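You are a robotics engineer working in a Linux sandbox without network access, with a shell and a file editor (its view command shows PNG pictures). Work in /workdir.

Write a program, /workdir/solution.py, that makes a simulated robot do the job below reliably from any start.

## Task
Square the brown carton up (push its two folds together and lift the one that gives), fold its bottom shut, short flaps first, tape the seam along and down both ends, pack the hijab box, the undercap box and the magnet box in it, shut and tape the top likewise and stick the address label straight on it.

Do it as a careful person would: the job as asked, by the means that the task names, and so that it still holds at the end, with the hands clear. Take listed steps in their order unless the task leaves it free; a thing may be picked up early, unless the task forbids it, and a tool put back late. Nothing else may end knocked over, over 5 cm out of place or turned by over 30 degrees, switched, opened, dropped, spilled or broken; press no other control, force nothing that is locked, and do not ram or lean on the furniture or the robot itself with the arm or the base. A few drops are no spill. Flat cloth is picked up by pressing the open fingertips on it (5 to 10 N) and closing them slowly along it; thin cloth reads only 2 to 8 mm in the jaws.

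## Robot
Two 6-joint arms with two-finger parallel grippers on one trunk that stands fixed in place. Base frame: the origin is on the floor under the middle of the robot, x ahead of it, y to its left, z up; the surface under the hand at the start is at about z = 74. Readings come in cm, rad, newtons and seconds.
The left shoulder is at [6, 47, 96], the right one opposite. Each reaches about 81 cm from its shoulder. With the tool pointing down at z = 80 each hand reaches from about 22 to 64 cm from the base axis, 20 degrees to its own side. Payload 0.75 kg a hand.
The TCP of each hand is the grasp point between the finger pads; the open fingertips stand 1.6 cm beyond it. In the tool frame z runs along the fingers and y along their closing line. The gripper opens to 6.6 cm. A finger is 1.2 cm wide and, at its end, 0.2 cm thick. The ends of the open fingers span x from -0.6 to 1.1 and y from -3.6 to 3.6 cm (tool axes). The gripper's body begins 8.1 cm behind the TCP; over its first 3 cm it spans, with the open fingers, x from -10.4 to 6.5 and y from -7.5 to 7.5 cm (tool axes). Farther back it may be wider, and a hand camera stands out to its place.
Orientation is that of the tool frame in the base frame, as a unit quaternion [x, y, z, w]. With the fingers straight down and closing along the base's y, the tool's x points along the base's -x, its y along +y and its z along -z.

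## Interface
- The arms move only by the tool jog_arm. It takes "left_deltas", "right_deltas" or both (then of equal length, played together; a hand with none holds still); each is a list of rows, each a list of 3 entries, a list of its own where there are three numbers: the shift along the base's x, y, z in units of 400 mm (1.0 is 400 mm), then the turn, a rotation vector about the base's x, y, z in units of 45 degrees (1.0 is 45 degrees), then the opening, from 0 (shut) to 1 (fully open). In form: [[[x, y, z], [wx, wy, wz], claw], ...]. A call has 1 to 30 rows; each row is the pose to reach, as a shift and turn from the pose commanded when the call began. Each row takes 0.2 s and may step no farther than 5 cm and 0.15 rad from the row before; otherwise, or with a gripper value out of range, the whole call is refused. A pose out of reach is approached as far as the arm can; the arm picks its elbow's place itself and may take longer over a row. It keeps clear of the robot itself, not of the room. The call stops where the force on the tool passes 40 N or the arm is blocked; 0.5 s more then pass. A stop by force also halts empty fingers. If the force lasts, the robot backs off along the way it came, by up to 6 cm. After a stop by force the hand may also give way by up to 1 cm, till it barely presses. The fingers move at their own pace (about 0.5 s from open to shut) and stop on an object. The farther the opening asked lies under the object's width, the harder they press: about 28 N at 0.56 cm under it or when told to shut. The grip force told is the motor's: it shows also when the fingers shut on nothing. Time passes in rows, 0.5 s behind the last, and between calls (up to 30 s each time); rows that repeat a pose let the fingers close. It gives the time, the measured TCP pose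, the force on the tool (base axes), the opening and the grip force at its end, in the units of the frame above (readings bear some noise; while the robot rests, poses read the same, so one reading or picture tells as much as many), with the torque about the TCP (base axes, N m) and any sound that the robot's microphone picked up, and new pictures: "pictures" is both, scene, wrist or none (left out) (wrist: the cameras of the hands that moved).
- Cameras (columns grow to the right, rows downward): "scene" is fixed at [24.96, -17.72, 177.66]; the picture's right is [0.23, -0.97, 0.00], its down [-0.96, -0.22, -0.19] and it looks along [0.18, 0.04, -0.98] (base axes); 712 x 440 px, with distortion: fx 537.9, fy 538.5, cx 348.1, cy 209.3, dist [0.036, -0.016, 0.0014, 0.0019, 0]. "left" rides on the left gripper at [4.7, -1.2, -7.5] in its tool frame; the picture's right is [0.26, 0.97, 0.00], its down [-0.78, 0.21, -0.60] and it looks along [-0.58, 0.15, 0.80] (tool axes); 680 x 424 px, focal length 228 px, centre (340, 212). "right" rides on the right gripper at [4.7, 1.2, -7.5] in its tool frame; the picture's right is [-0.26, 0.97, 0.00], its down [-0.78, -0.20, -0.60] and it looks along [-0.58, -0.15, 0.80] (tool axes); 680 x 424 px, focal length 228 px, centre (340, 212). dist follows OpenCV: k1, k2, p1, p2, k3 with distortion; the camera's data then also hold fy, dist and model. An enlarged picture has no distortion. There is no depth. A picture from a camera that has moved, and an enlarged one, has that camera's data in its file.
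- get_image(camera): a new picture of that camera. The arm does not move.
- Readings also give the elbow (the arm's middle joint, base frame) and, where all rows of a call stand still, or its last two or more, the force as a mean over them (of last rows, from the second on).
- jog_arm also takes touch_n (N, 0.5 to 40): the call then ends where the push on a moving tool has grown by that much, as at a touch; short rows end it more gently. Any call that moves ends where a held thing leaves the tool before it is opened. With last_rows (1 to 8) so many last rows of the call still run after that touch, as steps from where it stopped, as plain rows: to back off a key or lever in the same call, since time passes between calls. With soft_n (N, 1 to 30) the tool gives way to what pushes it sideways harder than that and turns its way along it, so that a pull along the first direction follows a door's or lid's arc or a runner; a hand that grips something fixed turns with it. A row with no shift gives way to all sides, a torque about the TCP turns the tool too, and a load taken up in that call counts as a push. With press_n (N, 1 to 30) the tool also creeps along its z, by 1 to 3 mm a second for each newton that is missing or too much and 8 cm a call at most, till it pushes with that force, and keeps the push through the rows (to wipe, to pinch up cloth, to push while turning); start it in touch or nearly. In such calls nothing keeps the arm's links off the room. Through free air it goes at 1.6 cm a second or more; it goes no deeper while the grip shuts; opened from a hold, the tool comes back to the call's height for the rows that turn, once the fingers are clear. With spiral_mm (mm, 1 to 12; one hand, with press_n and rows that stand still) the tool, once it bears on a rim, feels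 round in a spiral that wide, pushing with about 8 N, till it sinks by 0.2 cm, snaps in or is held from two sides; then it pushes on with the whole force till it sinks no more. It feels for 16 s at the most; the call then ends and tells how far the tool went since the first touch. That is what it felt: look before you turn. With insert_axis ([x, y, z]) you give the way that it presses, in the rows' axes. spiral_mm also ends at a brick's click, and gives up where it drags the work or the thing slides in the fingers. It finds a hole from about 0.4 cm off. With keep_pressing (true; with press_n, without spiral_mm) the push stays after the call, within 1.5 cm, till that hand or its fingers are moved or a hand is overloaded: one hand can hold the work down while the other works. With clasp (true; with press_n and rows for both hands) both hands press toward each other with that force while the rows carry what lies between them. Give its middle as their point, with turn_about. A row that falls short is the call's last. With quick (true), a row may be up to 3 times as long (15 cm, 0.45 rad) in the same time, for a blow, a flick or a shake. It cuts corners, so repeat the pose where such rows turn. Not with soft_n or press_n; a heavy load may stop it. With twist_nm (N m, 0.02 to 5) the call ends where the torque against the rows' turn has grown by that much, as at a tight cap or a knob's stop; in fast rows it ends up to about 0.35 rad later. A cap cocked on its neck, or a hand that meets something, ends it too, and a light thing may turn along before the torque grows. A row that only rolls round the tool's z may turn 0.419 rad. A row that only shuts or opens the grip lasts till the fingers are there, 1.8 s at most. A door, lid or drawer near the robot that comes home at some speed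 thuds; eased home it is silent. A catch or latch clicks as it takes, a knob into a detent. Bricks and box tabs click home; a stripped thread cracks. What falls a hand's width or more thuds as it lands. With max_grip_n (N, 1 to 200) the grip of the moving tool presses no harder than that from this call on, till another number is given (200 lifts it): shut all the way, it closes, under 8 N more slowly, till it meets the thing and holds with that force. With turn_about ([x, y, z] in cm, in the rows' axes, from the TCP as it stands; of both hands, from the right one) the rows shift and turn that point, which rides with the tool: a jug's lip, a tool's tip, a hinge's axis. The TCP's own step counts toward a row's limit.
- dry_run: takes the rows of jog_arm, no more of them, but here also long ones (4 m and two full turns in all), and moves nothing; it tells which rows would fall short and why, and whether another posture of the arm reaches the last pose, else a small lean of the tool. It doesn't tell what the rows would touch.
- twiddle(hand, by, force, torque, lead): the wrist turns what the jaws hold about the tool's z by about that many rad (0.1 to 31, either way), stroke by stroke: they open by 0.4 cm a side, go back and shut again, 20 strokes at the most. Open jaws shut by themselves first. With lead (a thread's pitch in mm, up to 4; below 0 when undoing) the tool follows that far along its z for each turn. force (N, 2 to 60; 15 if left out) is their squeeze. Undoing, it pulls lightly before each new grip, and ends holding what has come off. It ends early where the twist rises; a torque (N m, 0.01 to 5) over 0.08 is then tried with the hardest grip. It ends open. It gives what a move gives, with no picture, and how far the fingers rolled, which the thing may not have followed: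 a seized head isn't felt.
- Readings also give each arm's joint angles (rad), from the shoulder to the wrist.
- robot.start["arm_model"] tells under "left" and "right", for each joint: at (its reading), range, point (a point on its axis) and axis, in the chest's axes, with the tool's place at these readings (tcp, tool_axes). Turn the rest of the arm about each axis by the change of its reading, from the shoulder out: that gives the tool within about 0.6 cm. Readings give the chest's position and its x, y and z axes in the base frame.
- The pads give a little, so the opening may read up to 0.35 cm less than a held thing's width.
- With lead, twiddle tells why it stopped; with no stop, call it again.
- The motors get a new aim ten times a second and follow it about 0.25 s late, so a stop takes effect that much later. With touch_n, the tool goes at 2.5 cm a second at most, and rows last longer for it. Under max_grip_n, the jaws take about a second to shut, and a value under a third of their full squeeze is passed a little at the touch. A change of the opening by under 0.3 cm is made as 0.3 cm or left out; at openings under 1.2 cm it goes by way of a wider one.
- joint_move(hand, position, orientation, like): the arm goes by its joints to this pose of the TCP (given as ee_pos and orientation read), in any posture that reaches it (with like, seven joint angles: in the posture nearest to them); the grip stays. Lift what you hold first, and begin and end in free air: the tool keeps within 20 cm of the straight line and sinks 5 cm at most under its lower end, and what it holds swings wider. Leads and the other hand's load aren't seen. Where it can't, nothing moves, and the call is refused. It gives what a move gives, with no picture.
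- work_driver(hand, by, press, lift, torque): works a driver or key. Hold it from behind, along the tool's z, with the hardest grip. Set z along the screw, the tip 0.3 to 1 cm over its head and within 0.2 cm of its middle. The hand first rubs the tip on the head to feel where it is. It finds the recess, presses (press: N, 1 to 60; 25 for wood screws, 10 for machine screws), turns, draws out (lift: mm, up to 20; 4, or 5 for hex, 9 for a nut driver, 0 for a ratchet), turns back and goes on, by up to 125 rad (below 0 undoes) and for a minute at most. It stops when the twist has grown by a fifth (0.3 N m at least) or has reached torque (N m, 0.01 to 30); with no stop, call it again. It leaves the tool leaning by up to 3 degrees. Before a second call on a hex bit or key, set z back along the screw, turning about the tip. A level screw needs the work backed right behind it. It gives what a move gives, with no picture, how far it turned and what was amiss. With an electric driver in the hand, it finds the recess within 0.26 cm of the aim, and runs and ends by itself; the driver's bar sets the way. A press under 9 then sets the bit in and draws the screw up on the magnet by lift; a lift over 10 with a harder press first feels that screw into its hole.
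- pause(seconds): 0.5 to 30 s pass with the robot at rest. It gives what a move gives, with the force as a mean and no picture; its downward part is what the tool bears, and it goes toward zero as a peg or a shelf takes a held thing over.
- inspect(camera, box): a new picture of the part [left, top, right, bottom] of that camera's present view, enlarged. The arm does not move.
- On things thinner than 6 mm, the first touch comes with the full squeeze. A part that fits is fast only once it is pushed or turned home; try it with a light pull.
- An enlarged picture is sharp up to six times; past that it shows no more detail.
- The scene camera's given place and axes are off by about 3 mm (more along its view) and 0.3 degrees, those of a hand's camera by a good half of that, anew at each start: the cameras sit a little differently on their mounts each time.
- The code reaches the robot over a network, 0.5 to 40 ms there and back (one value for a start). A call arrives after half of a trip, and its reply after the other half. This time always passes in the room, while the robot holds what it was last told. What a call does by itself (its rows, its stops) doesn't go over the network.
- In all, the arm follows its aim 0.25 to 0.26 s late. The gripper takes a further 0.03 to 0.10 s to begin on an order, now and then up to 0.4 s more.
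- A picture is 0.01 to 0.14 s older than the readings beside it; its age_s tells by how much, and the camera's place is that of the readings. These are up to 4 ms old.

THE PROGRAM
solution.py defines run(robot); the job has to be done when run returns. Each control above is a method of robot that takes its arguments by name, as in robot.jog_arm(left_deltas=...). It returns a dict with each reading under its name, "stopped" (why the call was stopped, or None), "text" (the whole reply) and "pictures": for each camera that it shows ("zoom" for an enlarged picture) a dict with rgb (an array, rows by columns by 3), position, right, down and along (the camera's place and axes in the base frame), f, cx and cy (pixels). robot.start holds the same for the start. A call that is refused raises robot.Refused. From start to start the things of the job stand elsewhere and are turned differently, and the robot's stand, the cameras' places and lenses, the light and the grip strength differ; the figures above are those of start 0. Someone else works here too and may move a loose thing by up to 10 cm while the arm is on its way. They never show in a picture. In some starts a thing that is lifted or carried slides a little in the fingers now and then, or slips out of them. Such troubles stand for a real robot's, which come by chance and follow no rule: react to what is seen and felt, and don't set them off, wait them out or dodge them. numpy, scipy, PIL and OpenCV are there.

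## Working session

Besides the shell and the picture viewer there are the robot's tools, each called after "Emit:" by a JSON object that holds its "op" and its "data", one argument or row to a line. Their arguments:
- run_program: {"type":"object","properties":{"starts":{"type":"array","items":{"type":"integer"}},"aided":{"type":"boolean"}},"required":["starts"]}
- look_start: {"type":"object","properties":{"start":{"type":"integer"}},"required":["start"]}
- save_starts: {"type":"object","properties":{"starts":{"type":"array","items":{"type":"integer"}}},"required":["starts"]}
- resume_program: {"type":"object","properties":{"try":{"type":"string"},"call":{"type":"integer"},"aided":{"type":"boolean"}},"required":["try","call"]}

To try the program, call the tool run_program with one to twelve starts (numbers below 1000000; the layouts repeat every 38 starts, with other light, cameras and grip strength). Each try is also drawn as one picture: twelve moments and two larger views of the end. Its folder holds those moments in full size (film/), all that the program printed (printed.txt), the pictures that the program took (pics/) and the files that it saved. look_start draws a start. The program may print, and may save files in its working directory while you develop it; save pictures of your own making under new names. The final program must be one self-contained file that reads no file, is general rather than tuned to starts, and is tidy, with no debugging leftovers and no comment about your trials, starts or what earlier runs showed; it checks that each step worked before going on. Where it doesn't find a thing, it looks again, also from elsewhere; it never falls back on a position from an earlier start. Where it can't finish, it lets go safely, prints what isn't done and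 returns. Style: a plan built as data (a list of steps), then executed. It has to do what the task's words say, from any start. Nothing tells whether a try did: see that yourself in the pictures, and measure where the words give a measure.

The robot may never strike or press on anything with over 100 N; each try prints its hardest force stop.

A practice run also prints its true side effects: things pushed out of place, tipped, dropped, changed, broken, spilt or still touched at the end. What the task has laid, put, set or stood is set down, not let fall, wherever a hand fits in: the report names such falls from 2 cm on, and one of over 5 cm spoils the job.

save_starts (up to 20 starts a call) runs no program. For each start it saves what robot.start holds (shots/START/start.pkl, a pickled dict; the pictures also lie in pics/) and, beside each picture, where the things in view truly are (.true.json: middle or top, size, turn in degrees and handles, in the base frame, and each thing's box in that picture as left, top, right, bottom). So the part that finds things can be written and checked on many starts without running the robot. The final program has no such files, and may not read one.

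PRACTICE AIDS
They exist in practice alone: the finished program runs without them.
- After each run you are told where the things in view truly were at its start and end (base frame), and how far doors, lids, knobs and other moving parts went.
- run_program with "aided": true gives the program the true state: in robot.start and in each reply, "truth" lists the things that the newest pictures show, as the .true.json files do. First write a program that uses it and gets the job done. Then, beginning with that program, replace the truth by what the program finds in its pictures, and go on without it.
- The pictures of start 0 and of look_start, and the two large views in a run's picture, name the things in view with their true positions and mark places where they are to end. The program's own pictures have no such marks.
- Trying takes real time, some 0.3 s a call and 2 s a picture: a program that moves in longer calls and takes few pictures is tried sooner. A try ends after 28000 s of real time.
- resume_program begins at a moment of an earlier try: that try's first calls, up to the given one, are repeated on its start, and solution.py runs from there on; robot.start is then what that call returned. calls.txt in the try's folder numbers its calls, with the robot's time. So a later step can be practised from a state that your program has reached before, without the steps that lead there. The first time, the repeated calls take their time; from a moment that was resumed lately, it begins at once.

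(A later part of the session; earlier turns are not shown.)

```bash
cd /workdir; ls; wc -l src/*.py dev/*.py; cat build.py; cat dev/harness.py
```

```text
build.py
dev
lg
pics
runs
shots
solution.py
src
start0
v
   114 src/10_geometry.py
   441 src/20_arms.py
   238 src/30_sight.py
   158 src/35_things.py
   276 src/40_job.py
   344 src/50_carton.py
   188 src/60_tape.py
    15 dev/crop.py
    16 dev/fr.py
    18 dev/fr2.py
    88 dev/harness.py
    40 dev/kin.py
    27 dev/layouts.py
   126 dev/lib0.py
   108 dev/lib1.py
    24 dev/load.py
    23 dev/mont.py
     9 dev/r1.py
    20 dev/r2.py
     9 dev/r3.py
    13 dev/st.py
    10 dev/t1.py
     8 dev/t10.py
    15 dev/t11.py
    18 dev/t12.py
    27 dev/t13.py
     4 dev/t14.py
    14 dev/t15.py
    16 dev/t16.py
    30 dev/t17.py
    23 dev/t18.py
    40 dev/t19.py
    18 dev/t2.py
     9 dev/t20.py
    25 dev/t21.py
     6 dev/t22.py
    20 dev/t23.py
    13 dev/t24.py
    18 dev/t25.py
    13 dev/t3.py
    17 dev/t4.py
    17 dev/t5.py
     7 dev/t6.py
     8 dev/t7.py
    22 dev/t8.py
    16 dev/vis0.py
    48 dev/x_flap.py
    43 dev/x_gun.py
    56 dev/x_open.py
    63 dev/x_pack.py
    73 dev/x_tape.py
   202 dev/x_work.py
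  3194 total
#!/usr/bin/env python3
"""build.py final | dev FILE"""
import sys,glob
src='\n\n'.join(open(f).read().rstrip('\n')+'\n' for f in sorted(glob.glob('/workdir/src/[0-9]*.py')))
if sys.argv[1]=='dev':
    src+='\n\n'+open('/workdir/dev/harness.py').read()+'\n\n'+open(sys.argv[2]).read()
open('/workdir/solution.py','w').write(src); compile(src,'solution.py','exec'); print(len(src.split('\n')),'lines')
import pickle,time,json,sys,traceback,os,glob
np.set_printoptions(precision=2, suppress=True, linewidth=160)
LOGF=None
def log(*a):
    global LOGF
    LOGF=LOGF or open('log.txt','w'); print(*a,file=LOGF,flush=True)
class Proxy:
    def __init__(s,robot,calls=0): s._r=robot; s.start=robot.start; s.Refused=robot.Refused; s.calls=calls; s.truth={}; s.time=robot.start.get('time',0); s._note(robot.start)
    def _note(s,r):
        if r.get('truth'):
            s.newest=r['truth']
            for t in r['truth']: s.truth[t['name']]=dict(t,call=s.calls)
        s.time=r.get('time',s.time)
    def __getattr__(s,name):
        f=getattr(s._r,name)
        def call(**k):
            s.calls+=1; r=f(**k); s._note(r)
            x=' | '.join(l for l in r['text'].split('\n') if l and not l.startswith(('time','left_','right_','chest','left joints allow','right joints allow','stop')))
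            if name in('jog_arm','joint_move','pause') and (r.get('stopped') or x): log(f'   !! call {s.calls}',r.get('stopped') or '',x[:200])
            return r
        return call
def pack_state(o):
    return o
def save_job(job,tag):
    r=job.robot; job.robot=job.body.robot=None
    mod=sys.modules.get(Job.__module__)
    try:
        import io
        class P(pickle.Pickler):
            def persistent_id(s,o):
                if isinstance(o,type) and globals().get(o.__name__) is o and o.__module__==Job.__module__: return o.__name__
                if callable(o) and getattr(o,'__name__',None) and globals().get(o.__name__) is o and getattr(o,'__module__',None)==Job.__module__: return o.__name__
        with open(f'state_{tag}.pkl','wb') as f: P(f).dump((r.calls,job))
    finally: job.robot=job.body.robot=r
    log(f'== saved {tag} call {r.calls} t={r.time:.0f}')
def load_job(robot,run,tag):
    class U(pickle.Unpickler):
        def persistent_load(s,n): return globals()[n]
    d=sorted(glob.glob(f'/workdir/runs/{run}*'))[0]
    calls,job=U(open(f'{d}/state_{tag}.pkl','rb')).load()
    job.robot=job.body.robot=Proxy(robot,calls); return job
def tr(job,name):
    return job.robot.truth.get(name)

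def truth_carton(job):
    o={t['name'][13:] or 'front wall':t for t in job.robot.newest if t['name'].startswith('brown') and 'centre' in t}
    ang={''.join(w[0] for w in k.split()):round(t['now']) for k,t in o.items() if 'now' in t}
    P=None; f=o.get('front wall')
    if f and f['centre'][2]<75: P=Place(*f['centre'][:2],f['yaw'])
    elif f and job.carton:
        yaw=job.carton.yaw+wrap(f['yaw']-job.carton.yaw,180); c=vec(*f['centre']); n=heading(yaw+90)
        P=Place(*(c+n*7.55*np.sign((job.carton.at()-c)@n))[:2],yaw)
    return P,ang,f and (f['centre'][2],f['tilt'])
def spy(name,show):
    f=globals()[name]
    def g(*a,**k):
        t=time.time(); r=f(*a,**k); log('  ',name,show(r,*a),f'{time.time()-t:.1f}s'); return r
    g.__name__=name; globals()[name]=g
JOB=[None]
def rnd(x): return None if x is None else np.round(np.array(x,float),1).tolist()
def keep(kind,view,**k):
    job=JOB[0]; os.makedirs('views',exist_ok=True)
    pickle.dump(dict(kind=kind,rgb=view.rgb,eye=view.eye,axes=view.axes,focal=view.focal,centre=view.centre,lens=view.lens,balance=view.balance,truth=job.robot.newest,**k),open(f'views/{job.robot.calls:04d}_{kind}.pkl','wb'))
def spies(job):
    JOB[0]=job
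    def tc(): P,a,z=truth_carton(job); return f'TRUE {rnd(P)} {a} {z}'
    def flat(r,view,*a): return f'{rnd(r)} TRUE {rnd(truth_carton(job)[0])}'
    def lying(r,view,guess,reach,angles): keep('lying',view,guess=tuple(guess),reach=reach,angles=list(angles),true=rnd(truth_carton(job)[0])); return f'{r and (rnd(r[0]),r[1])} {tc()}'
    def standing(r,view,rim,guess,flaps,reach): keep('standing',view,rim=rim,guess=tuple(guess),flaps=tuple(flaps),reach=reach,true=rnd(truth_carton(job)[0])); return f'{r and (rnd(r[0]),tuple(r[1]))} {tc()}'
    spy('fit_flat_carton',flat); spy('fit_lying_carton',lying); spy('fit_standing_carton',standing)
def steps(job,*fs):
    for f in fs:
        name=getattr(f,'__name__',None) or f.func.__name__
        log('>>',name,f'call {job.robot.calls} t={job.robot.time:.0f}')
        try: f(job)
        except Exception as e:
            log(traceback.format_exc()[-700:]); print('FAILED',name,repr(e)); save_job(job,'fail'); return False
        save_job(job,f'{job.robot.calls}')
    return True
def watch(job,fn):
    m=job.body.move
    def move(*a,**k):
        r=m(*a,**k); fn(); return r
    job.body.move=move
def wrist_zoom(job,arm,point,px=60):
    v=job.wrist_view(arm); c=v.project(point); b=np.r_[c-(px*1.6,px),c+(px*1.6,px)]; b=np.clip(b,0,np.r_[v.size,v.size])
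    job.robot.inspect(camera=arm.hand,box=b.round().astype(int).tolist())
class Done(Exception): pass
```

```bash
cd /workdir; cat src/10_geometry.py src/20_arms.py
```

```text
"""Makes up a carton, packs three boxes in it, tapes it shut and labels it.

The job is the list PLAN at the end of this file. Lengths are in cm, forces in newtons, and
angles in degrees except for joint angles. Everything is in the robot's base frame.
"""
import itertools
import math
from collections import namedtuple
from functools import partial

import cv2
import numpy as np
from scipy import ndimage
from scipy.spatial.transform import Rotation

# --------------------------------------------------------------------------------------------
# Geometry
# --------------------------------------------------------------------------------------------

X, Y, Z = np.eye(3)
ZERO = np.zeros(3)
TABLE = 74.0


class Trouble(Exception):
    """A step did not go as planned."""


def vec(*values):
    return np.array(values, float)


def norm(v):
    return float(np.linalg.norm(v))


def unit(v):
    return np.asarray(v, float) / norm(v)


def sin_cos(degrees):
    return math.sin(math.radians(degrees)), math.cos(math.radians(degrees))


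def heading(degrees):
    sin, cos = sin_cos(degrees)
    return vec(cos, sin, 0)


def bearing(v):
    return math.degrees(math.atan2(v[1], v[0]))


def wrap(angle, period=360):
    return (angle + period / 2) % period - period / 2


def matrix(rotation_vector):
    return Rotation.from_rotvec(rotation_vector).as_matrix()


def rotvec(R):
    return Rotation.from_matrix(R).as_rotvec()


def turn(axis, degrees):
    return matrix(unit(axis) * math.radians(degrees))


def lean(direction, tilt, roll=0):
    """Tool axes with the fingers tilted from straight down toward a level direction.

    Without roll the fingers close across that direction and the camera hangs below them.
    """
    sin, cos = sin_cos(tilt)
    z, y = sin * direction - cos * Z, np.cross(Z, direction)
    return np.column_stack([np.cross(y, z), y, z]) @ turn(Z, roll)


class Place(namedtuple('Place', 'x y yaw')):
    """Where a thing stands on the table. Its length lies along u, and n points across it."""

    @property
    def u(self):
        return heading(self.yaw)

    @property
    def n(self):
        return heading(self.yaw + 90)

    @property
    def axes(self):
        return np.column_stack([self.u, self.n, Z])

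    def at(self, along=0.0, across=0.0, up=0.0):
        return vec(self.x, self.y, TABLE) + self.axes @ (along, across, up)

    def world(self, points):
        return self.at() + np.asarray(points) @ self.axes.T

    def local(self, points):
        return (np.asarray(points) - self.at()) @ self.axes

    def shifted(self, along=0.0, across=0.0):
        return Place(*self.at(along, across)[:2], self.yaw)

    def toward(self, other, share):
        return Place(*(a + (b - a) * share for a, b in zip(self, other)))

    def near(self, other, distance, angle, period=180):
        return (norm(self.at() - other.at()) <= distance
                and abs(wrap(self.yaw - other.yaw, period)) <= angle)


# --------------------------------------------------------------------------------------------
# The arms
# --------------------------------------------------------------------------------------------

TIP = 1.6
OPENING = 6.6
SHOULDER = {'left': vec(6, 47, 96), 'right': vec(6, -47, 96)}
MIRROR = {'left': -1, 'right': 1}
UPPER_ARM, FOREARM, WRIST_TO_TCP = vec(6, 0, 30), 30.0, 20.0
JOINT_LOW = vec(-3.05, -1.81, 0.035, -3.05, -1.83, -3.05)
JOINT_HIGH = vec(3.05, 1.22, 3.10, 3.05, 2.19, 3.05)
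WRIST_BEND = 4
FOLDED = vec(0.1, -0.35, 2.0)
RAISED = vec(-0.35, 1.3)

# The joints are soft: their stiffness (N cm/rad), how far friction and gravity leave them behind
# their command (rad), and how uncertain the torques are that follow from this (N cm).
STIFFNESS = vec(6000, 26500, 22700, 1200, 4000, 1000)
DRAG = vec(2.2, 10, 6, 3.5, 4, 3) / 1000
SAG = vec(0.5, -6, -3.5, 0, 0, 0) / 1000
TORQUE_NOISE = vec(15, 250, 140, 6, 15, 5)

# A pose of the TCP, the opening (0 to 1) and the force to exert there. None keeps what was.
Pose = namedtuple('Pose', 'p R grip push', defaults=(None,) * 4)


def tip_at(point, R, grip=None, push=None):
    return Pose(point - TIP * R[:, 2], R, grip, push)


def moved(pose, shift):
    return pose._replace(p=pose.p + shift)


def about_z(angle):
    sin, cos = math.sin(angle), math.cos(angle)
    return np.array([[cos, -sin, 0], [sin, cos, 0], [0, 0, 1]])


def about_y(angle):
    sin, cos = math.sin(angle), math.cos(angle)
    return np.array([[cos, 0, sin], [0, 1, 0], [-sin, 0, cos]])


def chain(hand, q):
    """The TCP's pose at these joint angles, with each joint's axis and a point on it."""
    side, shoulder = MIRROR[hand], SHOULDER[hand]
    base = about_z(side * q[0])
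    elbow = shoulder + base @ about_y(q[1]) @ UPPER_ARM
    forearm = base @ about_y(q[1] + q[2])
    wrist = elbow + FOREARM * forearm[:, 2]
    rolled = forearm @ about_z(side * q[3])
    R = rolled @ about_y(q[4]) @ about_z(side * q[5])
    axes = [side * Z, base[:, 1], base[:, 1], side * forearm[:, 2], rolled[:, 1], side * R[:, 2]]
    points = [shoulder, shoulder, elbow, wrist, wrist, wrist]
    return Pose(wrist + WRIST_TO_TCP * R[:, 2], R), np.array(axes), np.array(points)


def jacobian(hand, q, point=ZERO):
    """How a point of the tool (tool axes) moves and turns with the joints."""
    pose, axes, points = chain(hand, q)
    return np.vstack([np.cross(axes, pose.p + pose.R @ point - points).T, axes.T])


def slack(hand, pose):
    """How much farther the arm could stretch at this pose."""
    return norm(UPPER_ARM) + FOREARM - norm(pose.p - WRIST_TO_TCP * pose.R[:, 2] - SHOULDER[hand])


def postures(hand, pose):
    """The joint angles for a pose, with the wrist bent one way and the other."""
    wrist = pose.p - WRIST_TO_TCP * pose.R[:, 2] - SHOULDER[hand]
    upper, crook = norm(UPPER_ARM), math.atan2(UPPER_ARM[0], UPPER_ARM[2])
    swing, side = math.atan2(wrist[1], wrist[0]), MIRROR[hand]
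    bend = math.acos(min(1.0, (wrist @ wrist - upper ** 2 - FOREARM ** 2) / (2 * upper * FOREARM)))
    lift = (math.atan2(norm(wrist[:2]), wrist[2]) - crook
            - math.atan2(FOREARM * math.sin(bend), upper + FOREARM * math.cos(bend)))
    M = (about_z(swing) @ about_y(lift + bend + crook)).T @ pose.R
    roll, spin = math.atan2(M[1, 2], M[0, 2]), math.atan2(M[2, 1], -M[2, 0])
    pitch = math.acos(min(1.0, max(-1.0, M[2, 2])))
    return [vec(side * swing, lift, bend + crook, side * wrap(roll + half, math.tau), sign * pitch,
                side * wrap(spin + half, math.tau)) for sign, half in ((1, 0), (-1, math.pi))]


def posture_near(hand, pose, near):
    options = postures(hand, pose)
    for q in options:
        q[3::2] = near[3::2] + wrap(q[3::2] - near[3::2], math.tau)
    return min(options, key=lambda q: np.abs(q - near).sum())


def blend(a, b, share):
    R = matrix(share * rotvec(b.R @ a.R.T)) @ a.R
    push = None if a.push is None or b.push is None else a.push + share * (b.push - a.push)
    return Pose(a.p + share * (b.p - a.p), R, b.grip, push)


def steps_between(a, b, length, angle):
    return max(1, math.ceil(max(norm(b.p - a.p) / length, norm(rotvec(b.R @ a.R.T)) / angle) - 1e-6))


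def best_posture(hand, path):
    """The posture to begin a path in, and how easily the arm follows it (over 0 if it can)."""
    poses = [path[0]]
    for a, b in zip(path, path[1:]):
        count = steps_between(a, b, 6, 0.2)
        poses += [blend(a, b, (i + 1) / count) for i in range(count)]
    reach = (min(slack(hand, pose) for pose in poses) - 3.5) / 10
    options = []
    for first in postures(hand, path[0]):
        Q = np.array(list(itertools.accumulate(poses, lambda q, pose: posture_near(hand, pose, q),
                                               initial=first)))
        margin = min((Q - JOINT_LOW).min(), (JOINT_HIGH - Q).min(),
                     (Q[:, WRIST_BEND] * np.sign(first[WRIST_BEND])).min() - 0.1) - 0.08
        options.append((min(margin, 0.4) - 0.04 * np.abs(Q[:, 3]).mean(), margin, first))
    _, margin, first = max(options, key=lambda option: option[0])
    return first, min(reach, margin)


class Arm:
    """One arm: where it is meant to be, what it is told, and where it is."""

    def __init__(self, hand, reading):
        self.hand, self.offsets = hand, np.zeros(6)
        self.empty()
        self.read(reading)
        self.restart(min(1.0, self.opening / OPENING))

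    def empty(self):
        self.carry(TIP * Z, 0.0, ZERO, np.zeros((0, 3)))

    def carry(self, point, weight, centre, extent):
        """Notes the held thing: where it works, its weight and centre, and its outer points."""
        self.point, self.weight, self.centre, self.extent = point, weight, centre, extent

    def read(self, reading):
        self.reported = Pose(vec(*reading[self.hand + '_ee_pos']),
                             Rotation.from_quat(reading[self.hand + '_orientation']).as_matrix())
        self.motors = posture_near(self.hand, self.reported,
                                   np.delete(reading[self.hand + '_joint angles'], 2))
        self.opening = reading[self.hand + '_opening']

    @property
    def joints(self):
        return self.motors + self.offsets

    @property
    def pose(self):
        return chain(self.hand, self.joints)[0]

    def restart(self, grip):
        """Takes the measured pose as the commanded one, as the robot does after a stop."""
        self.told, self.goal = self.reported, self.pose._replace(grip=grip, push=ZERO)
        self.q, self.drag, self.bias, self.trim = self.joints, np.zeros(6), SAG, np.zeros(6)

    def _holding_torque(self, q):
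        return self.weight * jacobian(self.hand, q, self.centre)[2]

    def aim(self, goal):
        """The command that brings the soft arm to a goal and makes it push there."""
        q = posture_near(self.hand, goal, self.q)
        self.drag = np.clip(self.drag + (q - self.q) / 0.003, -1, 1)
        self.q, self.goal = q, goal
        torque = goal.push @ jacobian(self.hand, q, self.point)[:3] + self._holding_torque(q)
        lead = DRAG * (1 + self.weight / 12) * self.drag + self.bias + torque / STIFFNESS
        motors = chain(self.hand, q - self.offsets)[0]
        lead = self.trim + jacobian(self.hand, q - self.offsets) @ lead
        command = Pose(motors.p + lead[:3], matrix(lead[3:]) @ motors.R, goal.grip)
        inward = unit(SHOULDER[self.hand] - command.p + WRIST_TO_TCP * command.R[:, 2])
        return moved(command, max(0.0, 1.2 - slack(self.hand, command)) * inward)

    def at(self, place, R, grip=None, push=None):
        """The pose that puts the working point at a place."""
        return Pose(place - R @ self.point, R, grip, push)

    def place(self):
        """Where the working point is."""
        return self.pose.p + self.pose.R @ self.point

    def lag(self):
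        """How far the working point is short of its goal."""
        return self.goal.p + self.goal.R @ self.point - self.place()

    def correct(self):
        """Takes up what the arm falls short by in free air."""
        shift = np.clip(self.goal.p - self.pose.p, -1.5, 1.5)
        twist = np.clip(rotvec(self.goal.R @ self.pose.R.T), -0.06, 0.06)
        self.trim = self.trim + 0.8 * np.r_[shift, twist]

    def nudge(self, shift):
        self.trim = self.trim + np.r_[shift, ZERO]

    def force(self, free=None):
        """The force on the working point, from how far the joints yield.

        free is a direction in which the force is known to be small.
        """
        q, told = self.joints, posture_near(self.hand, self.told, self.motors)
        yielded = self.motors - told + SAG + DRAG * self.drag
        torque = (STIFFNESS * yielded + self._holding_torque(q)) / TORQUE_NOISE
        lever = jacobian(self.hand, q, self.point)[:3].T / TORQUE_NOISE[:, None]
        if free is not None:
            lever, torque = np.vstack([lever, free / 1.5]), np.r_[torque, 0]
        return np.linalg.lstsq(lever, torque, rcond=None)[0]

    def give(self, direction):
        """How far the working point yields to one newton."""
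        lever = direction @ jacobian(self.hand, self.q, self.point)[:3]
        return float((lever ** 2 / STIFFNESS).sum())


def hand_points(grip):
    """Points on the outside of a hand (tool axes): fingers, rail, camera, bracket and wrist."""
    half = grip * OPENING / 2
    points = [(x * (0.6 + 0.34 * back), y * min(half + 0.2 + 0.5 * back, 6.5), TIP - back)
              for back in (0, 1.2, 2.5, 4, 6.5) for x in (-1, 0, 1) for y in (-1, 1)]
    points += [(x, y, z) for x in (-2, 2) for y in (-7.5, -4, 0, 4, 7.5) for z in (-8.1, -11.1)]
    points += [(x, y, z) for x in (-10.4, -7) for y in (-2.2, 2.2) for z in (-8.1, -12)]
    points += [(6.5, y, z) for y in (-2.5, 0, 2.5) for z in (-6.8, -9.5)]
    points += [(x, y, z) for x in (-3.5, 3.5) for y in (-3.5, 3.5) for z in (-15, -19, -23)]
    return np.array(points, float)


def outer_points(pose, extent=np.zeros((0, 3))):
    return pose.p + np.vstack([hand_points(pose.grip), extent]) @ pose.R.T


def sweep(hand, start, end, lift):
    """Poses along a straight line of the joints, with the arm raised in between."""
    shares = np.linspace(0, 1, 8 + math.ceil(np.abs(end - start).sum() / 0.02))[:, None]
    line = start + shares * (end - start)
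    line[:, 1:3] += lift * np.clip(5 * np.minimum(shares, 1 - shares), 0, 1) * (RAISED - line[:, 1:3])
    poses = [chain(hand, q)[0] for q in line]
    kept = poses[:1]
    for pose, following in zip(poses[1:], poses[2:]):
        if steps_between(kept[-1], following, 4.4, 0.135) > 1:
            kept.append(pose)
    return kept[1:] + poses[-1:]


class Body:
    """Both arms, moved together."""

    def __init__(self, robot, room):
        self.robot, self.room = robot, room
        self.left, self.right = self.arms = Arm('left', robot.start), Arm('right', robot.start)
        self.heard = ''

    def _take(self, reading):
        self.heard += reading['text']
        for arm in self.arms:
            arm.read(reading)

    def _jog(self, commands, options):
        rows = {arm.hand + '_deltas': [[((c.p - arm.told.p) / 40).tolist(),
                                        (rotvec(c.R @ arm.told.R.T) / (math.pi / 4)).tolist(),
                                        float(np.clip(c.grip, 0, 1))] for c in path]
                for arm, path in commands.items()}
        reading = self.robot.jog_arm(**rows, **options)
        self._take(reading)
        for arm, path in commands.items():
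            arm.told = path[-1]
        if reading['stopped'] or 'out of reach' in reading['text']:
            for arm in self.arms if reading['stopped'] else commands:
                arm.restart(arm.goal.grip)
            return reading['stopped'] or 'a pose was out of reach'
        return None

    def move(self, waypoints, speed=4.0, spin=0.12, hold=0, may_stop=False, **options):
        """Follows straight lines through waypoints, each a pose for every arm that moves.

        speed and spin are cm and rad to a row. Tells whether the arms got to the end.
        """
        arms = list(waypoints[0])
        last, goals = {arm: arm.goal for arm in arms}, []
        for waypoint in waypoints:
            full = {arm: Pose(*(old if new is None else new
                                for old, new in zip(last[arm], waypoint[arm]))) for arm in arms}
            count = max(max(steps_between(last[arm], full[arm], speed, spin),
                            math.ceil(norm(full[arm].push - last[arm].push) / 2.5)) for arm in arms)
            goals += [{arm: blend(last[arm], full[arm], (i + 1) / count) for arm in arms}
                      for i in range(count)]
            last = full
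        goals += [last] * hold
        self.heard = ''
        while goals:
            commands = {arm: [arm.told] for arm in arms}
            while goals and len(commands[arms[0]]) < 26 and all(
                    norm(rotvec(goals[0][arm].R @ arm.told.R.T)) < 2.7 for arm in arms):
                aims = {arm: arm.aim(goal) for arm, goal in goals.pop(0).items()}
                count = max(steps_between(commands[arm][-1], aims[arm], 4.9, 0.148) for arm in arms)
                for arm, path in commands.items():
                    path += [blend(path[-1], aims[arm], (i + 1) / count) for i in range(count)]
            why = self._jog({arm: path[1:] for arm, path in commands.items()}, options)
            if why and may_stop:
                return False
            if why:
                raise Trouble(f'the arm stopped ({why})')
        return True

    def go(self, arm, *poses, **options):
        return self.move([{arm: pose} for pose in poses], **options)

    def shift(self, arm, by, **options):
        return self.go(arm, Pose(arm.goal.p + by), **options)

    def wait(self, seconds):
        self._take(self.robot.pause(seconds=seconds))

    def settle(self, *arms, times=1):
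        """Brings arms that are in free air onto their goals."""
        for _ in range(times):
            for arm in arms:
                arm.correct()
            self.move([{arm: Pose() for arm in arms}])
        for arm in arms:
            arm.correct()

    def level(self, arm, tolerance=0.06):
        """Works the arm through its friction to just the height of its goal."""
        for _ in range(8):
            short = arm.goal.p[2] - arm.pose.p[2]
            if abs(short) < tolerance:
                return
            change = np.r_[np.linalg.solve(jacobian(arm.hand, arm.q)[:3, :3], short * Z), ZERO]
            reverses = (change * arm.drag < 0) & (np.abs(change) > 0.001)
            arm.drag = np.where(reverses, np.sign(change) / 2, arm.drag)
            arm.bias = arm.bias + change
            self.go(arm, Pose())

    def flip_wrist(self, arm):
        """Bends a nearly straight wrist over to its other side, which jogging cannot do."""
        q = arm.q - arm.offsets
        q[WRIST_BEND] *= -1
        pose = chain(arm.hand, q)[0]
        reading = self.robot.joint_move(hand=arm.hand, position=pose.p.tolist(),
                                        orientation=Rotation.from_matrix(pose.R).as_quat().tolist(),
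                                        like=np.insert(q, 2, 0).tolist())
        self._take(reading)
        arm.restart(arm.goal.grip)
        if reading['stopped']:
            raise Trouble(f"the arm stopped ({reading['stopped']})")
        arm.told = pose

    def _route(self, arm, end, grip):
        """The lowest sweep to a posture that keeps the hand and its load clear of the room."""
        def clearance(pose):
            points = outer_points(pose._replace(grip=grip), arm.extent)
            return min(self.room.clearance(points), points[:, 2].min() - TABLE)

        wanted = min(3.0, 0.8 * clearance(arm.goal), 0.8 * clearance(chain(arm.hand, end)[0]))
        routes = []
        for lift in (0, 0.15, 0.3, 0.5, 0.8):
            poses = sweep(arm.hand, arm.q, end, lift)
            routes.append((min(wanted, *map(clearance, poses)), -lift, poses))
            if routes[-1][0] >= wanted:
                break
        return [pose._replace(grip=grip, push=ZERO) for pose in max(routes, key=lambda r: r[:2])[2]]

    def _sweep(self, ends, grips):
        routes = {arm: self._route(arm, end, grips[arm]) for arm, end in ends.items()}
        for arm in ends:
            arm.trim, arm.bias = np.zeros(6), SAG
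        self.move([{arm: route[min(i, len(route) - 1)] for arm, route in routes.items()}
                   for i in range(max(map(len, routes.values())))], speed=4.5, spin=0.14)

    def travel(self, waypoints):
        """Swings the arms through free air to the first waypoint, in postures that suit them all."""
        ends, grips, folded = {}, {}, {}
        for arm, first in waypoints[0].items():
            ends[arm], ease = best_posture(arm.hand, [waypoint[arm] for waypoint in waypoints])
            if ease < -0.2:
                raise Trouble(f'the {arm.hand} arm cannot reach that')
            grips[arm] = arm.goal.grip if first.grip is None else first.grip
            bend = arm.q[WRIST_BEND]
            if bend * ends[arm][WRIST_BEND] < 0:
                rolls = ends[arm] if bend > 0 else arm.q
                folded[arm] = np.r_[FOLDED, rolls[3], math.copysign(0.3, bend), rolls[5]]
        if folded:
            self._sweep(folded, grips)
        for arm in folded:
            self.flip_wrist(arm)
        self._sweep(ends, grips)
        for arm, end in ends.items():
            if np.abs(arm.joints - end).max() > 0.5:
                raise Trouble(f'the {arm.hand} arm took another posture')
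            arm.correct()

    def reach(self, arm, *poses):
        self.travel([{arm: pose} for pose in poses])


Block = namedtuple('Block', 'place length width height')


def block_distance(block, points):
    local = block.place.local(points)
    beyond = np.stack([np.abs(local[..., 0]) - block.length / 2,
                       np.abs(local[..., 1]) - block.width / 2, local[..., 2] - block.height], -1)
    return np.linalg.norm(np.maximum(beyond, 0), axis=-1) + np.minimum(beyond.max(axis=-1), 0)


class Room:
    """What stands in the hands' way: known things as blocks, and other clutter as maps."""

    CORNER, CELLS, CELL = vec(15, -85), (150, 300), 0.5
    LOW, TALL = 4.5, 30.0

    def __init__(self):
        self.blocks = {'platform': Block(Place(0, 0, 0), 42, 140, 10.5)}
        self.edge = 25.0
        self.clutter, self.free = {}, np.zeros(self.CELLS)

    def cells(self):
        index = np.moveaxis(np.indices(self.CELLS), 0, -1)
        return np.dstack([self.CORNER + self.CELL * index, np.full(self.CELLS, TABLE)])

    def chart(self, low, tall, free):
        """Takes the cells that hold low or tall clutter, and those that are free."""
        self.clutter = {height: self.CELL * ndimage.distance_transform_edt(~mask)
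                        for height, mask in ((self.LOW, low), (self.TALL, tall)) if mask.any()}
        self.free = self.CELL * ndimage.distance_transform_edt(free)

    def _read(self, chart, points):
        index = np.moveaxis((points[..., :2] - self.CORNER) / self.CELL, -1, 0)
        return ndimage.map_coordinates(chart, index, order=1, mode='nearest')

    def elbow_room(self, points):
        """How far points lie inside the free part of the table."""
        return self._read(self.free, points)

    def distances(self, points, without=()):
        """How far points are from everything on the table."""
        found = [np.hypot(self._read(chart, points), np.maximum(points[..., 2] - TABLE - height, 0))
                 for height, chart in self.clutter.items()]
        found += [block_distance(block, points) for name, block in self.blocks.items()
                  if name not in without]
        return np.min(found, axis=0)

    def clearance(self, points, without=()):
        return float(self.distances(points, without).min())
```

```bash
cd /workdir; cat src/30_sight.py src/35_things.py
```

```text
# --------------------------------------------------------------------------------------------
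# Pictures
# --------------------------------------------------------------------------------------------

# A tint is (log red/green, log blue/green). Pictures are balanced to give wood and card this one.
WOOD_TINT = vec(0.20, -0.29)

# Hue is the bearing of the tint, depth its length, and light the log brightness over the wood's.
# Pale colours burn out to white in a bright picture.
Colour = namedtuple('Colour', 'hue spread depth light pale', defaults=(False,))
WOOD = Colour(-55, 20, (0.17, 0.75), (-1.0, 0.5))
BARE_TABLE = Colour(-55, 17, (0.17, 0.56), (-0.75, 0.45))
PINK = Colour(0, 27, (0.11, 0.70), (-1.2, 1.0), pale=True)
GREEN = Colour(-118, 35, (0.09, 0.70), (-1.0, 0.8))
BLUE = Colour(122, 35, (0.15, 1.00), (-1.0, 0.8))
RED = Colour(-3, 22, (0.33, 2.50), (-0.9, 0.8))
AMBER = Colour(-58, 16, (0.56, 3.00), (-1.6, 0.5))
GREY = Colour(0, 360, (-1.0, 0.19), (-3.0, 0.3))
WHITE = Colour(0, 360, (-1.0, 0.16), (0.27, 2.0))

EDGE_BINS = 16


def between(values, low, high, soft):
    """1 well inside the range, 0 well outside it, and a ramp of that width at its ends."""
    return np.clip(np.minimum(values - low, high - values) / soft + 0.5, 0, 1)


class View:
    """A picture together with its camera, whose given place is corrected by a shift and a twist."""

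    def __init__(self, picture, shift=ZERO, twist=ZERO, balance=None):
        self.eye = vec(*picture['position']) + shift
        self.axes = np.array([picture[axis] for axis in ('right', 'down', 'along')]) @ matrix(twist).T
        self.focal = vec(picture['f'], picture.get('fy') or picture['f'])
        self.centre = vec(picture['cx'], picture['cy'])
        self.lens = picture.get('dist')
        self.rgb = np.asarray(picture['rgb'])
        self.size = vec(*self.rgb.shape[1::-1])
        self.log = np.log(cv2.GaussianBlur(self.rgb.astype(np.float32), (0, 0), 0.8) + 4)
        tint = self.log[..., [0, 2]] - self.log[..., 1:2]
        light = self.log.mean(axis=2)
        self.balance = balance or self._wood(tint, light)
        tint = tint + (WOOD_TINT - self.balance[0]).astype(np.float32)
        self.hue = np.degrees(np.arctan2(tint[..., 1], tint[..., 0]))
        self.depth = np.hypot(tint[..., 0], tint[..., 1])
        self.light = light - self.balance[1]

    @staticmethod
    def _wood(tint, light):
        wood = (np.abs(tint - WOOD_TINT).max(axis=2) < 0.17) & (light > 4.2)
        if wood.mean() < 0.03:
            return WOOD_TINT, 4.9
        return np.median(tint[wood], axis=0), float(np.median(light[wood]))

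    def project(self, points):
        seen = (np.asarray(points) - self.eye) @ self.axes.T
        depth = np.maximum(seen[..., 2], 1e-3)
        x, y = seen[..., 0] / depth, seen[..., 1] / depth
        if self.lens is not None:
            k1, k2, p1, p2, k3 = self.lens
            r2 = np.minimum(x * x + y * y, 1.5)
            gain = 1 + r2 * (k1 + r2 * (k2 + r2 * k3))
            x, y = (x * gain + 2 * p1 * x * y + p2 * (r2 + 2 * x * x),
                    y * gain + 2 * p2 * x * y + p1 * (r2 + 2 * y * y))
        return np.stack([x, y], axis=-1) * self.focal + self.centre

    def scale(self, point):
        """Pixels to the cm at a point."""
        return self.focal[0] / max((point - self.eye) @ self.axes[2], 3.0)

    def inside(self, pixels):
        return ((pixels >= 0) & (pixels <= self.size - 1)).all(axis=-1)

    def sample(self, image, points, outside=0.0):
        pixels = self.project(points)
        values = ndimage.map_coordinates(image, [pixels[..., 1], pixels[..., 0]], order=1)
        return np.where(self.inside(pixels), values, outside)

    def likeness(self, colour):
        """How well each pixel has that colour, from 0 to 1."""
        like = (between(wrap(self.hue - colour.hue), -colour.spread, colour.spread, 10)
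                * between(self.depth, *colour.depth, 0.05)
                * between(self.light, *colour.light, 0.12))
        if colour.pale:
            red, green, blue = np.moveaxis(np.exp(self.log) - 4, 2, 0)
            burnt = between(red, 247, 300, 6) * between(blue - green, -22, 30, 8)
            like = np.maximum(like, burnt)
        return like.astype(np.float32)

    def robot(self):
        """The dark grey pixels, which may be the robot hiding something."""
        return ((self.light < -0.4) & (self.depth < 0.2) | (self.light < -1.3)).astype(np.float32)

    def share(self, colour, points):
        """The share of these points that show that colour, of those that can be seen.

        Also gives the share that can be seen.
        """
        seen = self.sample(self.robot(), points, outside=1.0) < 0.3
        like = self.sample(self.likeness(colour), points) > 0.5
        return (like & seen).sum() / max(seen.sum(), 1), seen.mean()


def grid(along, across, up, step=0.5):
    """Points that fill a level rectangle."""
    a, b = np.meshgrid(*(np.linspace(low, high, 1 + max(1, round((high - low) / step)))
                         for low, high in (along, across)), indexing='ij')
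    return np.stack([a, b, np.full(a.shape, float(up))], axis=-1)


def plate(start, end, reach):
    """The four corners of a face that reaches out from the line between two points."""
    return np.array([start, end, np.add(end, reach), np.add(start, reach)], float)


def slab(along, across, up):
    return plate((along[0], across[0], up), (along[1], across[0], up), (across[1] - across[0]) * Y)


def sides(face, drop):
    return [plate(a, b, -drop * Z) for a, b in zip(face, np.roll(face, -1, axis=0))]


def cuboid(size, foot=0.0):
    length, width, height = size
    top = slab((-length / 2, length / 2), (-width / 2, width / 2), foot + height)
    return [top] + sides(top, height)


def ring(centre, radius):
    return np.array([centre + radius * heading(angle) for angle in range(0, 360, 15)])


def hidden(points, eye, faces):
    """Which points lie behind one of the four-cornered faces."""
    rays = eye - points
    rays = rays / np.linalg.norm(rays, axis=-1, keepdims=True)
    behind = np.zeros(points.shape[:-1], bool)
    for face in faces:
        if len(face) == 4:
            a, b = face[1] - face[0], face[3] - face[0]
            a, b, across = np.linalg.inv(np.column_stack([a, b, unit(np.cross(a, b))]))
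            way = (face[0] - points) @ across / (rays @ across + 1e-9)
            hit = points + way[..., None] * rays - face[0]
            behind |= (way > 0.5) & (np.abs(hit @ a - 0.5) < 0.5) & (np.abs(hit @ b - 0.5) < 0.5)
    return behind


def outline(faces, eye, count=320):
    """Points along the edges of the faces that the eye sees, and the edges' directions there."""
    edges = [(a, b) for face in faces for a, b in zip(face, np.roll(face, -1, axis=0))]
    edges = list({tuple(np.round(a + b, 1)): (a, b) for a, b in edges if norm(b - a) > 0}.values())
    step = sum(norm(b - a) for a, b in edges) / count
    points, directions = [], []
    for a, b in edges:
        number = max(1, round(norm(b - a) / step))
        points += [a + (b - a) * (i + 0.5) / number for i in range(number)]
        directions += [unit(b - a)] * number
    points, directions = np.array(points), np.array(directions)
    seen = ~hidden(points, eye, faces)
    return points[seen], directions[seen]


class Edges:
    """The edges in a view, sorted by direction, for fitting shapes to them.

    With a colour, only the rim of what has that colour counts.
    """

    def __init__(self, view, colour=None):
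        self.view = view
        image, level = (view.likeness(colour)[..., None], 0.05) if colour else (view.log, 0.012)
        gy, gx = (ndimage.gaussian_filter(image, (1, 1, 0), order=order)
                  for order in ((1, 0, 0), (0, 1, 0)))
        xx, xy, yy = (cv2.GaussianBlur((a * b).mean(axis=2), (0, 0), 1.0)
                      for a, b in ((gx, gx), (gx, gy), (gy, gy)))
        maps = []
        for index in range(EDGE_BINS):
            sin, cos = sin_cos(index * 180 / EDGE_BINS)
            along = np.maximum(cos * cos * xx + 2 * sin * cos * xy + sin * sin * yy, 0)
            strength = np.maximum(np.sqrt(np.maximum(xx + yy - along, 0)) - 2 * np.sqrt(along), 0)
            maps.append(strength / (strength + level))
        self.maps = {0: np.array(maps)}

    def _widened(self, pixels):
        if pixels not in self.maps:
            kernel = np.ones((2 * pixels + 1,) * 2, np.uint8)
            self.maps[pixels] = np.array([
                cv2.GaussianBlur(cv2.dilate(image, kernel), (0, 0), pixels / 2)
                for image in self.maps[0]])
        return self.maps[pixels]

    def match(self, points, directions, shifts=ZERO[None], slack=0):
        """The mean edge strength along an outline, for each of its shifts."""
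        way = self.view.project(points + 0.1 * directions) - self.view.project(points)
        bins = np.round(np.arctan2(way[:, 1], way[:, 0]) / np.pi * EDGE_BINS).astype(int)
        pixels = np.round(self.view.project(points + shifts[:, None])).astype(int)
        inside = self.view.inside(pixels)
        pixels[~inside] = 0
        found = self._widened(slack)[bins % EDGE_BINS, pixels[..., 1], pixels[..., 0]]
        return (found * inside).mean(axis=1)

    def score(self, faces, place, slack=1):
        points, directions = outline(faces, place.local(self.view.eye))
        return float(self.match(place.world(points), directions @ place.axes.T, slack=slack)[0])

    def _search(self, faces, guess, reach, swing, step, keep):
        points, directions = outline(faces, guess.local(self.view.eye), 160 if keep > 1 else 400)
        turn_step = math.degrees(step / np.hypot(points[:, 0], points[:, 1]).max())
        offsets, turns = (np.arange(-round(span / each), round(span / each) + 1) * each
                          for span, each in ((reach, step), (swing, turn_step)))
        shifts = np.array([(a, b, 0) for a in offsets for b in offsets])
        slack = int(0.55 * step * self.view.scale(guess.at()))
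        places = [guess._replace(yaw=guess.yaw + angle) for angle in turns]
        scores = np.array([self.match(p.world(points), directions @ p.axes.T, shifts, slack)
                           for p in places]).reshape(len(turns), len(offsets), len(offsets))
        peaks = np.argwhere(scores == ndimage.maximum_filter(scores, 3))
        peaks = sorted(map(tuple, peaks), key=lambda peak: -scores[peak])[:keep]
        return [Place(guess.x + offsets[a], guess.y + offsets[b], places[t].yaw)
                for t, a, b in peaks], turn_step

    def fit(self, faces, guess, reach, swing):
        """The best place for a shape within reach of a guess, and how well it fits there."""
        first = max(0.4, reach / 22)
        places, first_turn = self._search(faces, guess, reach, swing, first, keep=6)
        found = []
        for place in places:
            step, turn_step = first, first_turn
            while step > 0.07:
                (place,), turn_step = self._search(faces, place, 1.2 * step,
                                                   1.2 * turn_step * (swing > 0), step / 2.5, 1)
                step /= 2.5
            found.append((self.score(faces, place), place))
        score, place = max(found)
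        return place, score


# --------------------------------------------------------------------------------------------
# The things of the job
# --------------------------------------------------------------------------------------------

Box = namedtuple('Box', 'name size colour')
HIJAB = Box('hijab box', (13.5, 5.5, 3.8), PINK)
UNDERCAP = Box('undercap box', (10.0, 5.0, 3.4), GREEN)
MAGNET = Box('magnet box', (6.5, 4.5, 2.6), BLUE)
BOXES = (HIJAB, UNDERCAP, MAGNET)

LABEL_SIZE = (11.4, 7.6)
FEEDER_HEIGHT = 7.5

# The carton's place is the middle of the wall that it lies on, or else of its footprint.
LENGTH, WIDTH, HEIGHT, FLAP = 22.0, 15.0, 10.1, 7.6
END, SIDE = 11.3, 7.7
TUBE = HEIGHT / 2 + FLAP
BANDS = ((-TUBE, -HEIGHT / 2), (-HEIGHT / 2, HEIGHT / 2), (HEIGHT / 2, TUBE))

# The height of the long flaps' hinges as the carton stands on its open top flaps or on its bottom.
BOTTOM_UP, UPRIGHT = 17.65, 10.45

# How far each upper flap is folded in from upright, and how far the walls are out of square.
Flaps = namedtuple('Flaps', 'near right far left shear', defaults=(0,))
OPEN, SHORT_FOLDED = Flaps(0, 0, 0, 0), Flaps(0, 85, 0, 85)
AJAR, SHUT = Flaps(50, 85, 50, 85), Flaps(90, 90, 90, 90)

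# The tape gun lies on its side, its length along u. Heights are from its middle plane.
GUN_MIDDLE = 2.9
GUN_ROLL = vec(3.9, 0.7, 0)
GUN_ROLLER = vec(14.2, -5.0, 0)


def flat_carton():
    folds = (-LENGTH / 2, WIDTH - LENGTH / 2, LENGTH / 2 + WIDTH)
    return [slab(along, across, 0.9 + 0.2 * (along[0] > 0))
            for along in zip(folds, folds[1:]) for across in BANDS]


def lying_carton(angle):
    """The carton on a long wall, with its short walls raised by that angle."""
    sin, cos = sin_cos(angle)
    side = (WIDTH + 0.2) * vec(cos, 0, sin)
    left, right = vec(0.1 - END, 0, 0.2), vec(END - 0.1, 0, 0.2)
    folds = (left, right, right + side, left + side, left)
    return [plate(a + low * Y, b + low * Y, (high - low) * Y)
            for a, b in zip(folds, folds[1:]) for low, high in BANDS]


def standing_carton(rim, flaps):
    sin, cos = sin_cos(flaps.shear)
    hinges = slab((-END, END), (-SIDE, SIDE), rim) @ np.array([X, vec(sin, cos, 0), Z])
    faces = sides(hinges, HEIGHT)
    if rim == BOTTOM_UP:
        faces += sides(hinges - HEIGHT * Z, FLAP)
    for a, b, angle, drop in zip(hinges, np.roll(hinges, -1, axis=0), flaps, (0, 0.35, 0, 0.35)):
        sin, cos = sin_cos(angle)
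        if not drop or min(flaps.near, flaps.far) < 80:
            reach = FLAP * (sin * np.cross(Z, unit(b - a)) + cos * Z)
            faces.append(plate(a - drop * Z, b - drop * Z, reach))
    return faces


def lying_gun():
    """The outline of the gun's red parts, the handle and the hub."""
    handle = slab((-15.3, -2.3), (-3.3, -0.3), GUN_MIDDLE + 0.8)
    return [handle, ring(GUN_ROLL + (GUN_MIDDLE + 2.6) * Z, 3.6)]


def label_face(up):
    length, width = LABEL_SIZE
    return [slab((-length / 2, length / 2), (-width / 2, width / 2), up)]


def blobs(view, colour, up, area, region=((20, 78), (-72, 55))):
    """The places of the largest patches of a colour at a height, of about that area or less."""
    points = grid(*region, TABLE + up)
    mask = ndimage.binary_closing(view.sample(view.likeness(colour), points) > 0.5, iterations=2)
    labels, count = ndimage.label(ndimage.binary_opening(mask, iterations=2))
    patches = [points[labels == index + 1][:, :2] for index in range(count)]
    patches = [p for p in patches if 0.25 * area < len(p) / 4 < 3.2 * area]
    return [Place(*p.mean(axis=0), bearing(np.linalg.eigh(np.cov(p.T))[1][:, 1]))
            for p in sorted(patches, key=len, reverse=True)[:4]]


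def box_top(box, foot=0.0):
    length, width, height = box.size
    return grid((0.4 - length / 2, length / 2 - 0.4), (0.4 - width / 2, width / 2 - 0.4),
                foot + height, 0.3)


def fit_box(view, box, guess, reach, swing, foot=0.0):
    """The place of a box near a guess and how sure that is, or None if it is not there."""
    place, score = Edges(view, box.colour).fit(cuboid(box.size, foot), guess, reach, swing)
    like, seen = view.share(box.colour, place.world(box_top(box, foot)))
    return (place, score * like) if like > 0.7 and seen > 0.25 and score > 0.25 else None


def spot_box(view, box):
    length, width, height = box.size
    fits = [fit_box(view, box, guess, 3, 90)
            for guess in blobs(view, box.colour, height, length * width, ((22, 70), (-45, 48)))]
    fits = [fit for fit in fits if fit]
    return max(fits, key=lambda fit: fit[1])[0] if fits else None


def fit_flat_carton(view, guess, reach, swing):
    place, score = Edges(view).fit(flat_carton(), guess, reach, swing)
    return place if score > 0.38 else None


def fit_lying_carton(view, guess, reach, angles):
    """The place of the lying carton and the angle of its short walls, or None."""
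    edges, angle, place = Edges(view), angles[len(angles) // 2], guess
    for _ in range(3):
        place, score = edges.fit(lying_carton(angle), place, reach, 3 * reach)
        options = [(place.shifted(share * WIDTH * (sin_cos(angle)[1] - sin_cos(other)[1])), other)
                   for other in angles for share in (0, 0.5, 1)]
        place, angle = max(options, key=lambda option: edges.score(lying_carton(option[1]), option[0], 2))
        reach = 1
    return (place, angle) if score > 0.38 else None


def fit_standing_carton(view, rim, guess, flaps, reach):
    """The place of the standing carton and the angles of its flaps, or None."""
    edges = Edges(view)

    def fit(flaps, place, reach):
        place, score = edges.fit(standing_carton(rim, flaps), place, reach, 3 * reach)
        return score, place, flaps

    loose = rim == BOTTOM_UP and flaps.left < 45
    _, place, flaps = max(fit(flaps._replace(shear=shear), guess, reach)
                          for shear in ((-24, -16, -8, 0, 8, 16, 24) if loose else (0,)))
    for name in ('near', 'far', 'right', 'left'):
        options = [flaps] + [flaps._replace(**{name: angle}) for angle in range(-90, 91, 6)]
        flaps = max(options, key=lambda option: edges.score(standing_carton(rim, option), place, 2))
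    score, place, flaps = fit(flaps, place, 1)
    return (place, flaps) if score > 0.38 else None


def fit_gun(view, guess, reach, swing):
    place, score = Edges(view, RED).fit(lying_gun(), guess, reach, swing)
    return place if score > 0.45 else None


def spot_label(view):
    """The label on its dark feeder. u points from the label's free end into the feeder."""
    fits = []
    for guess in blobs(view, WHITE, FEEDER_HEIGHT, np.prod(LABEL_SIZE), ((42, 80), (-5, 45))):
        place, score = Edges(view, WHITE).fit(label_face(FEEDER_HEIGHT), guess, 3, 90)
        for end in (place, place._replace(yaw=wrap(place.yaw + 180))):
            rim = np.vstack([grid((-2, 8), across, FEEDER_HEIGHT).reshape(-1, 3)
                             for across in ((-5.6, -4.6), (4.6, 5.6))])
            dark = (view.sample(view.likeness(GREY), end.world(rim)) > 0.5).mean()
            if score > 0.5 and dark > 0.6 and abs(end.yaw) < 90:
                fits.append((score * dark, end))
    return max(fits)[1] if fits else None
```

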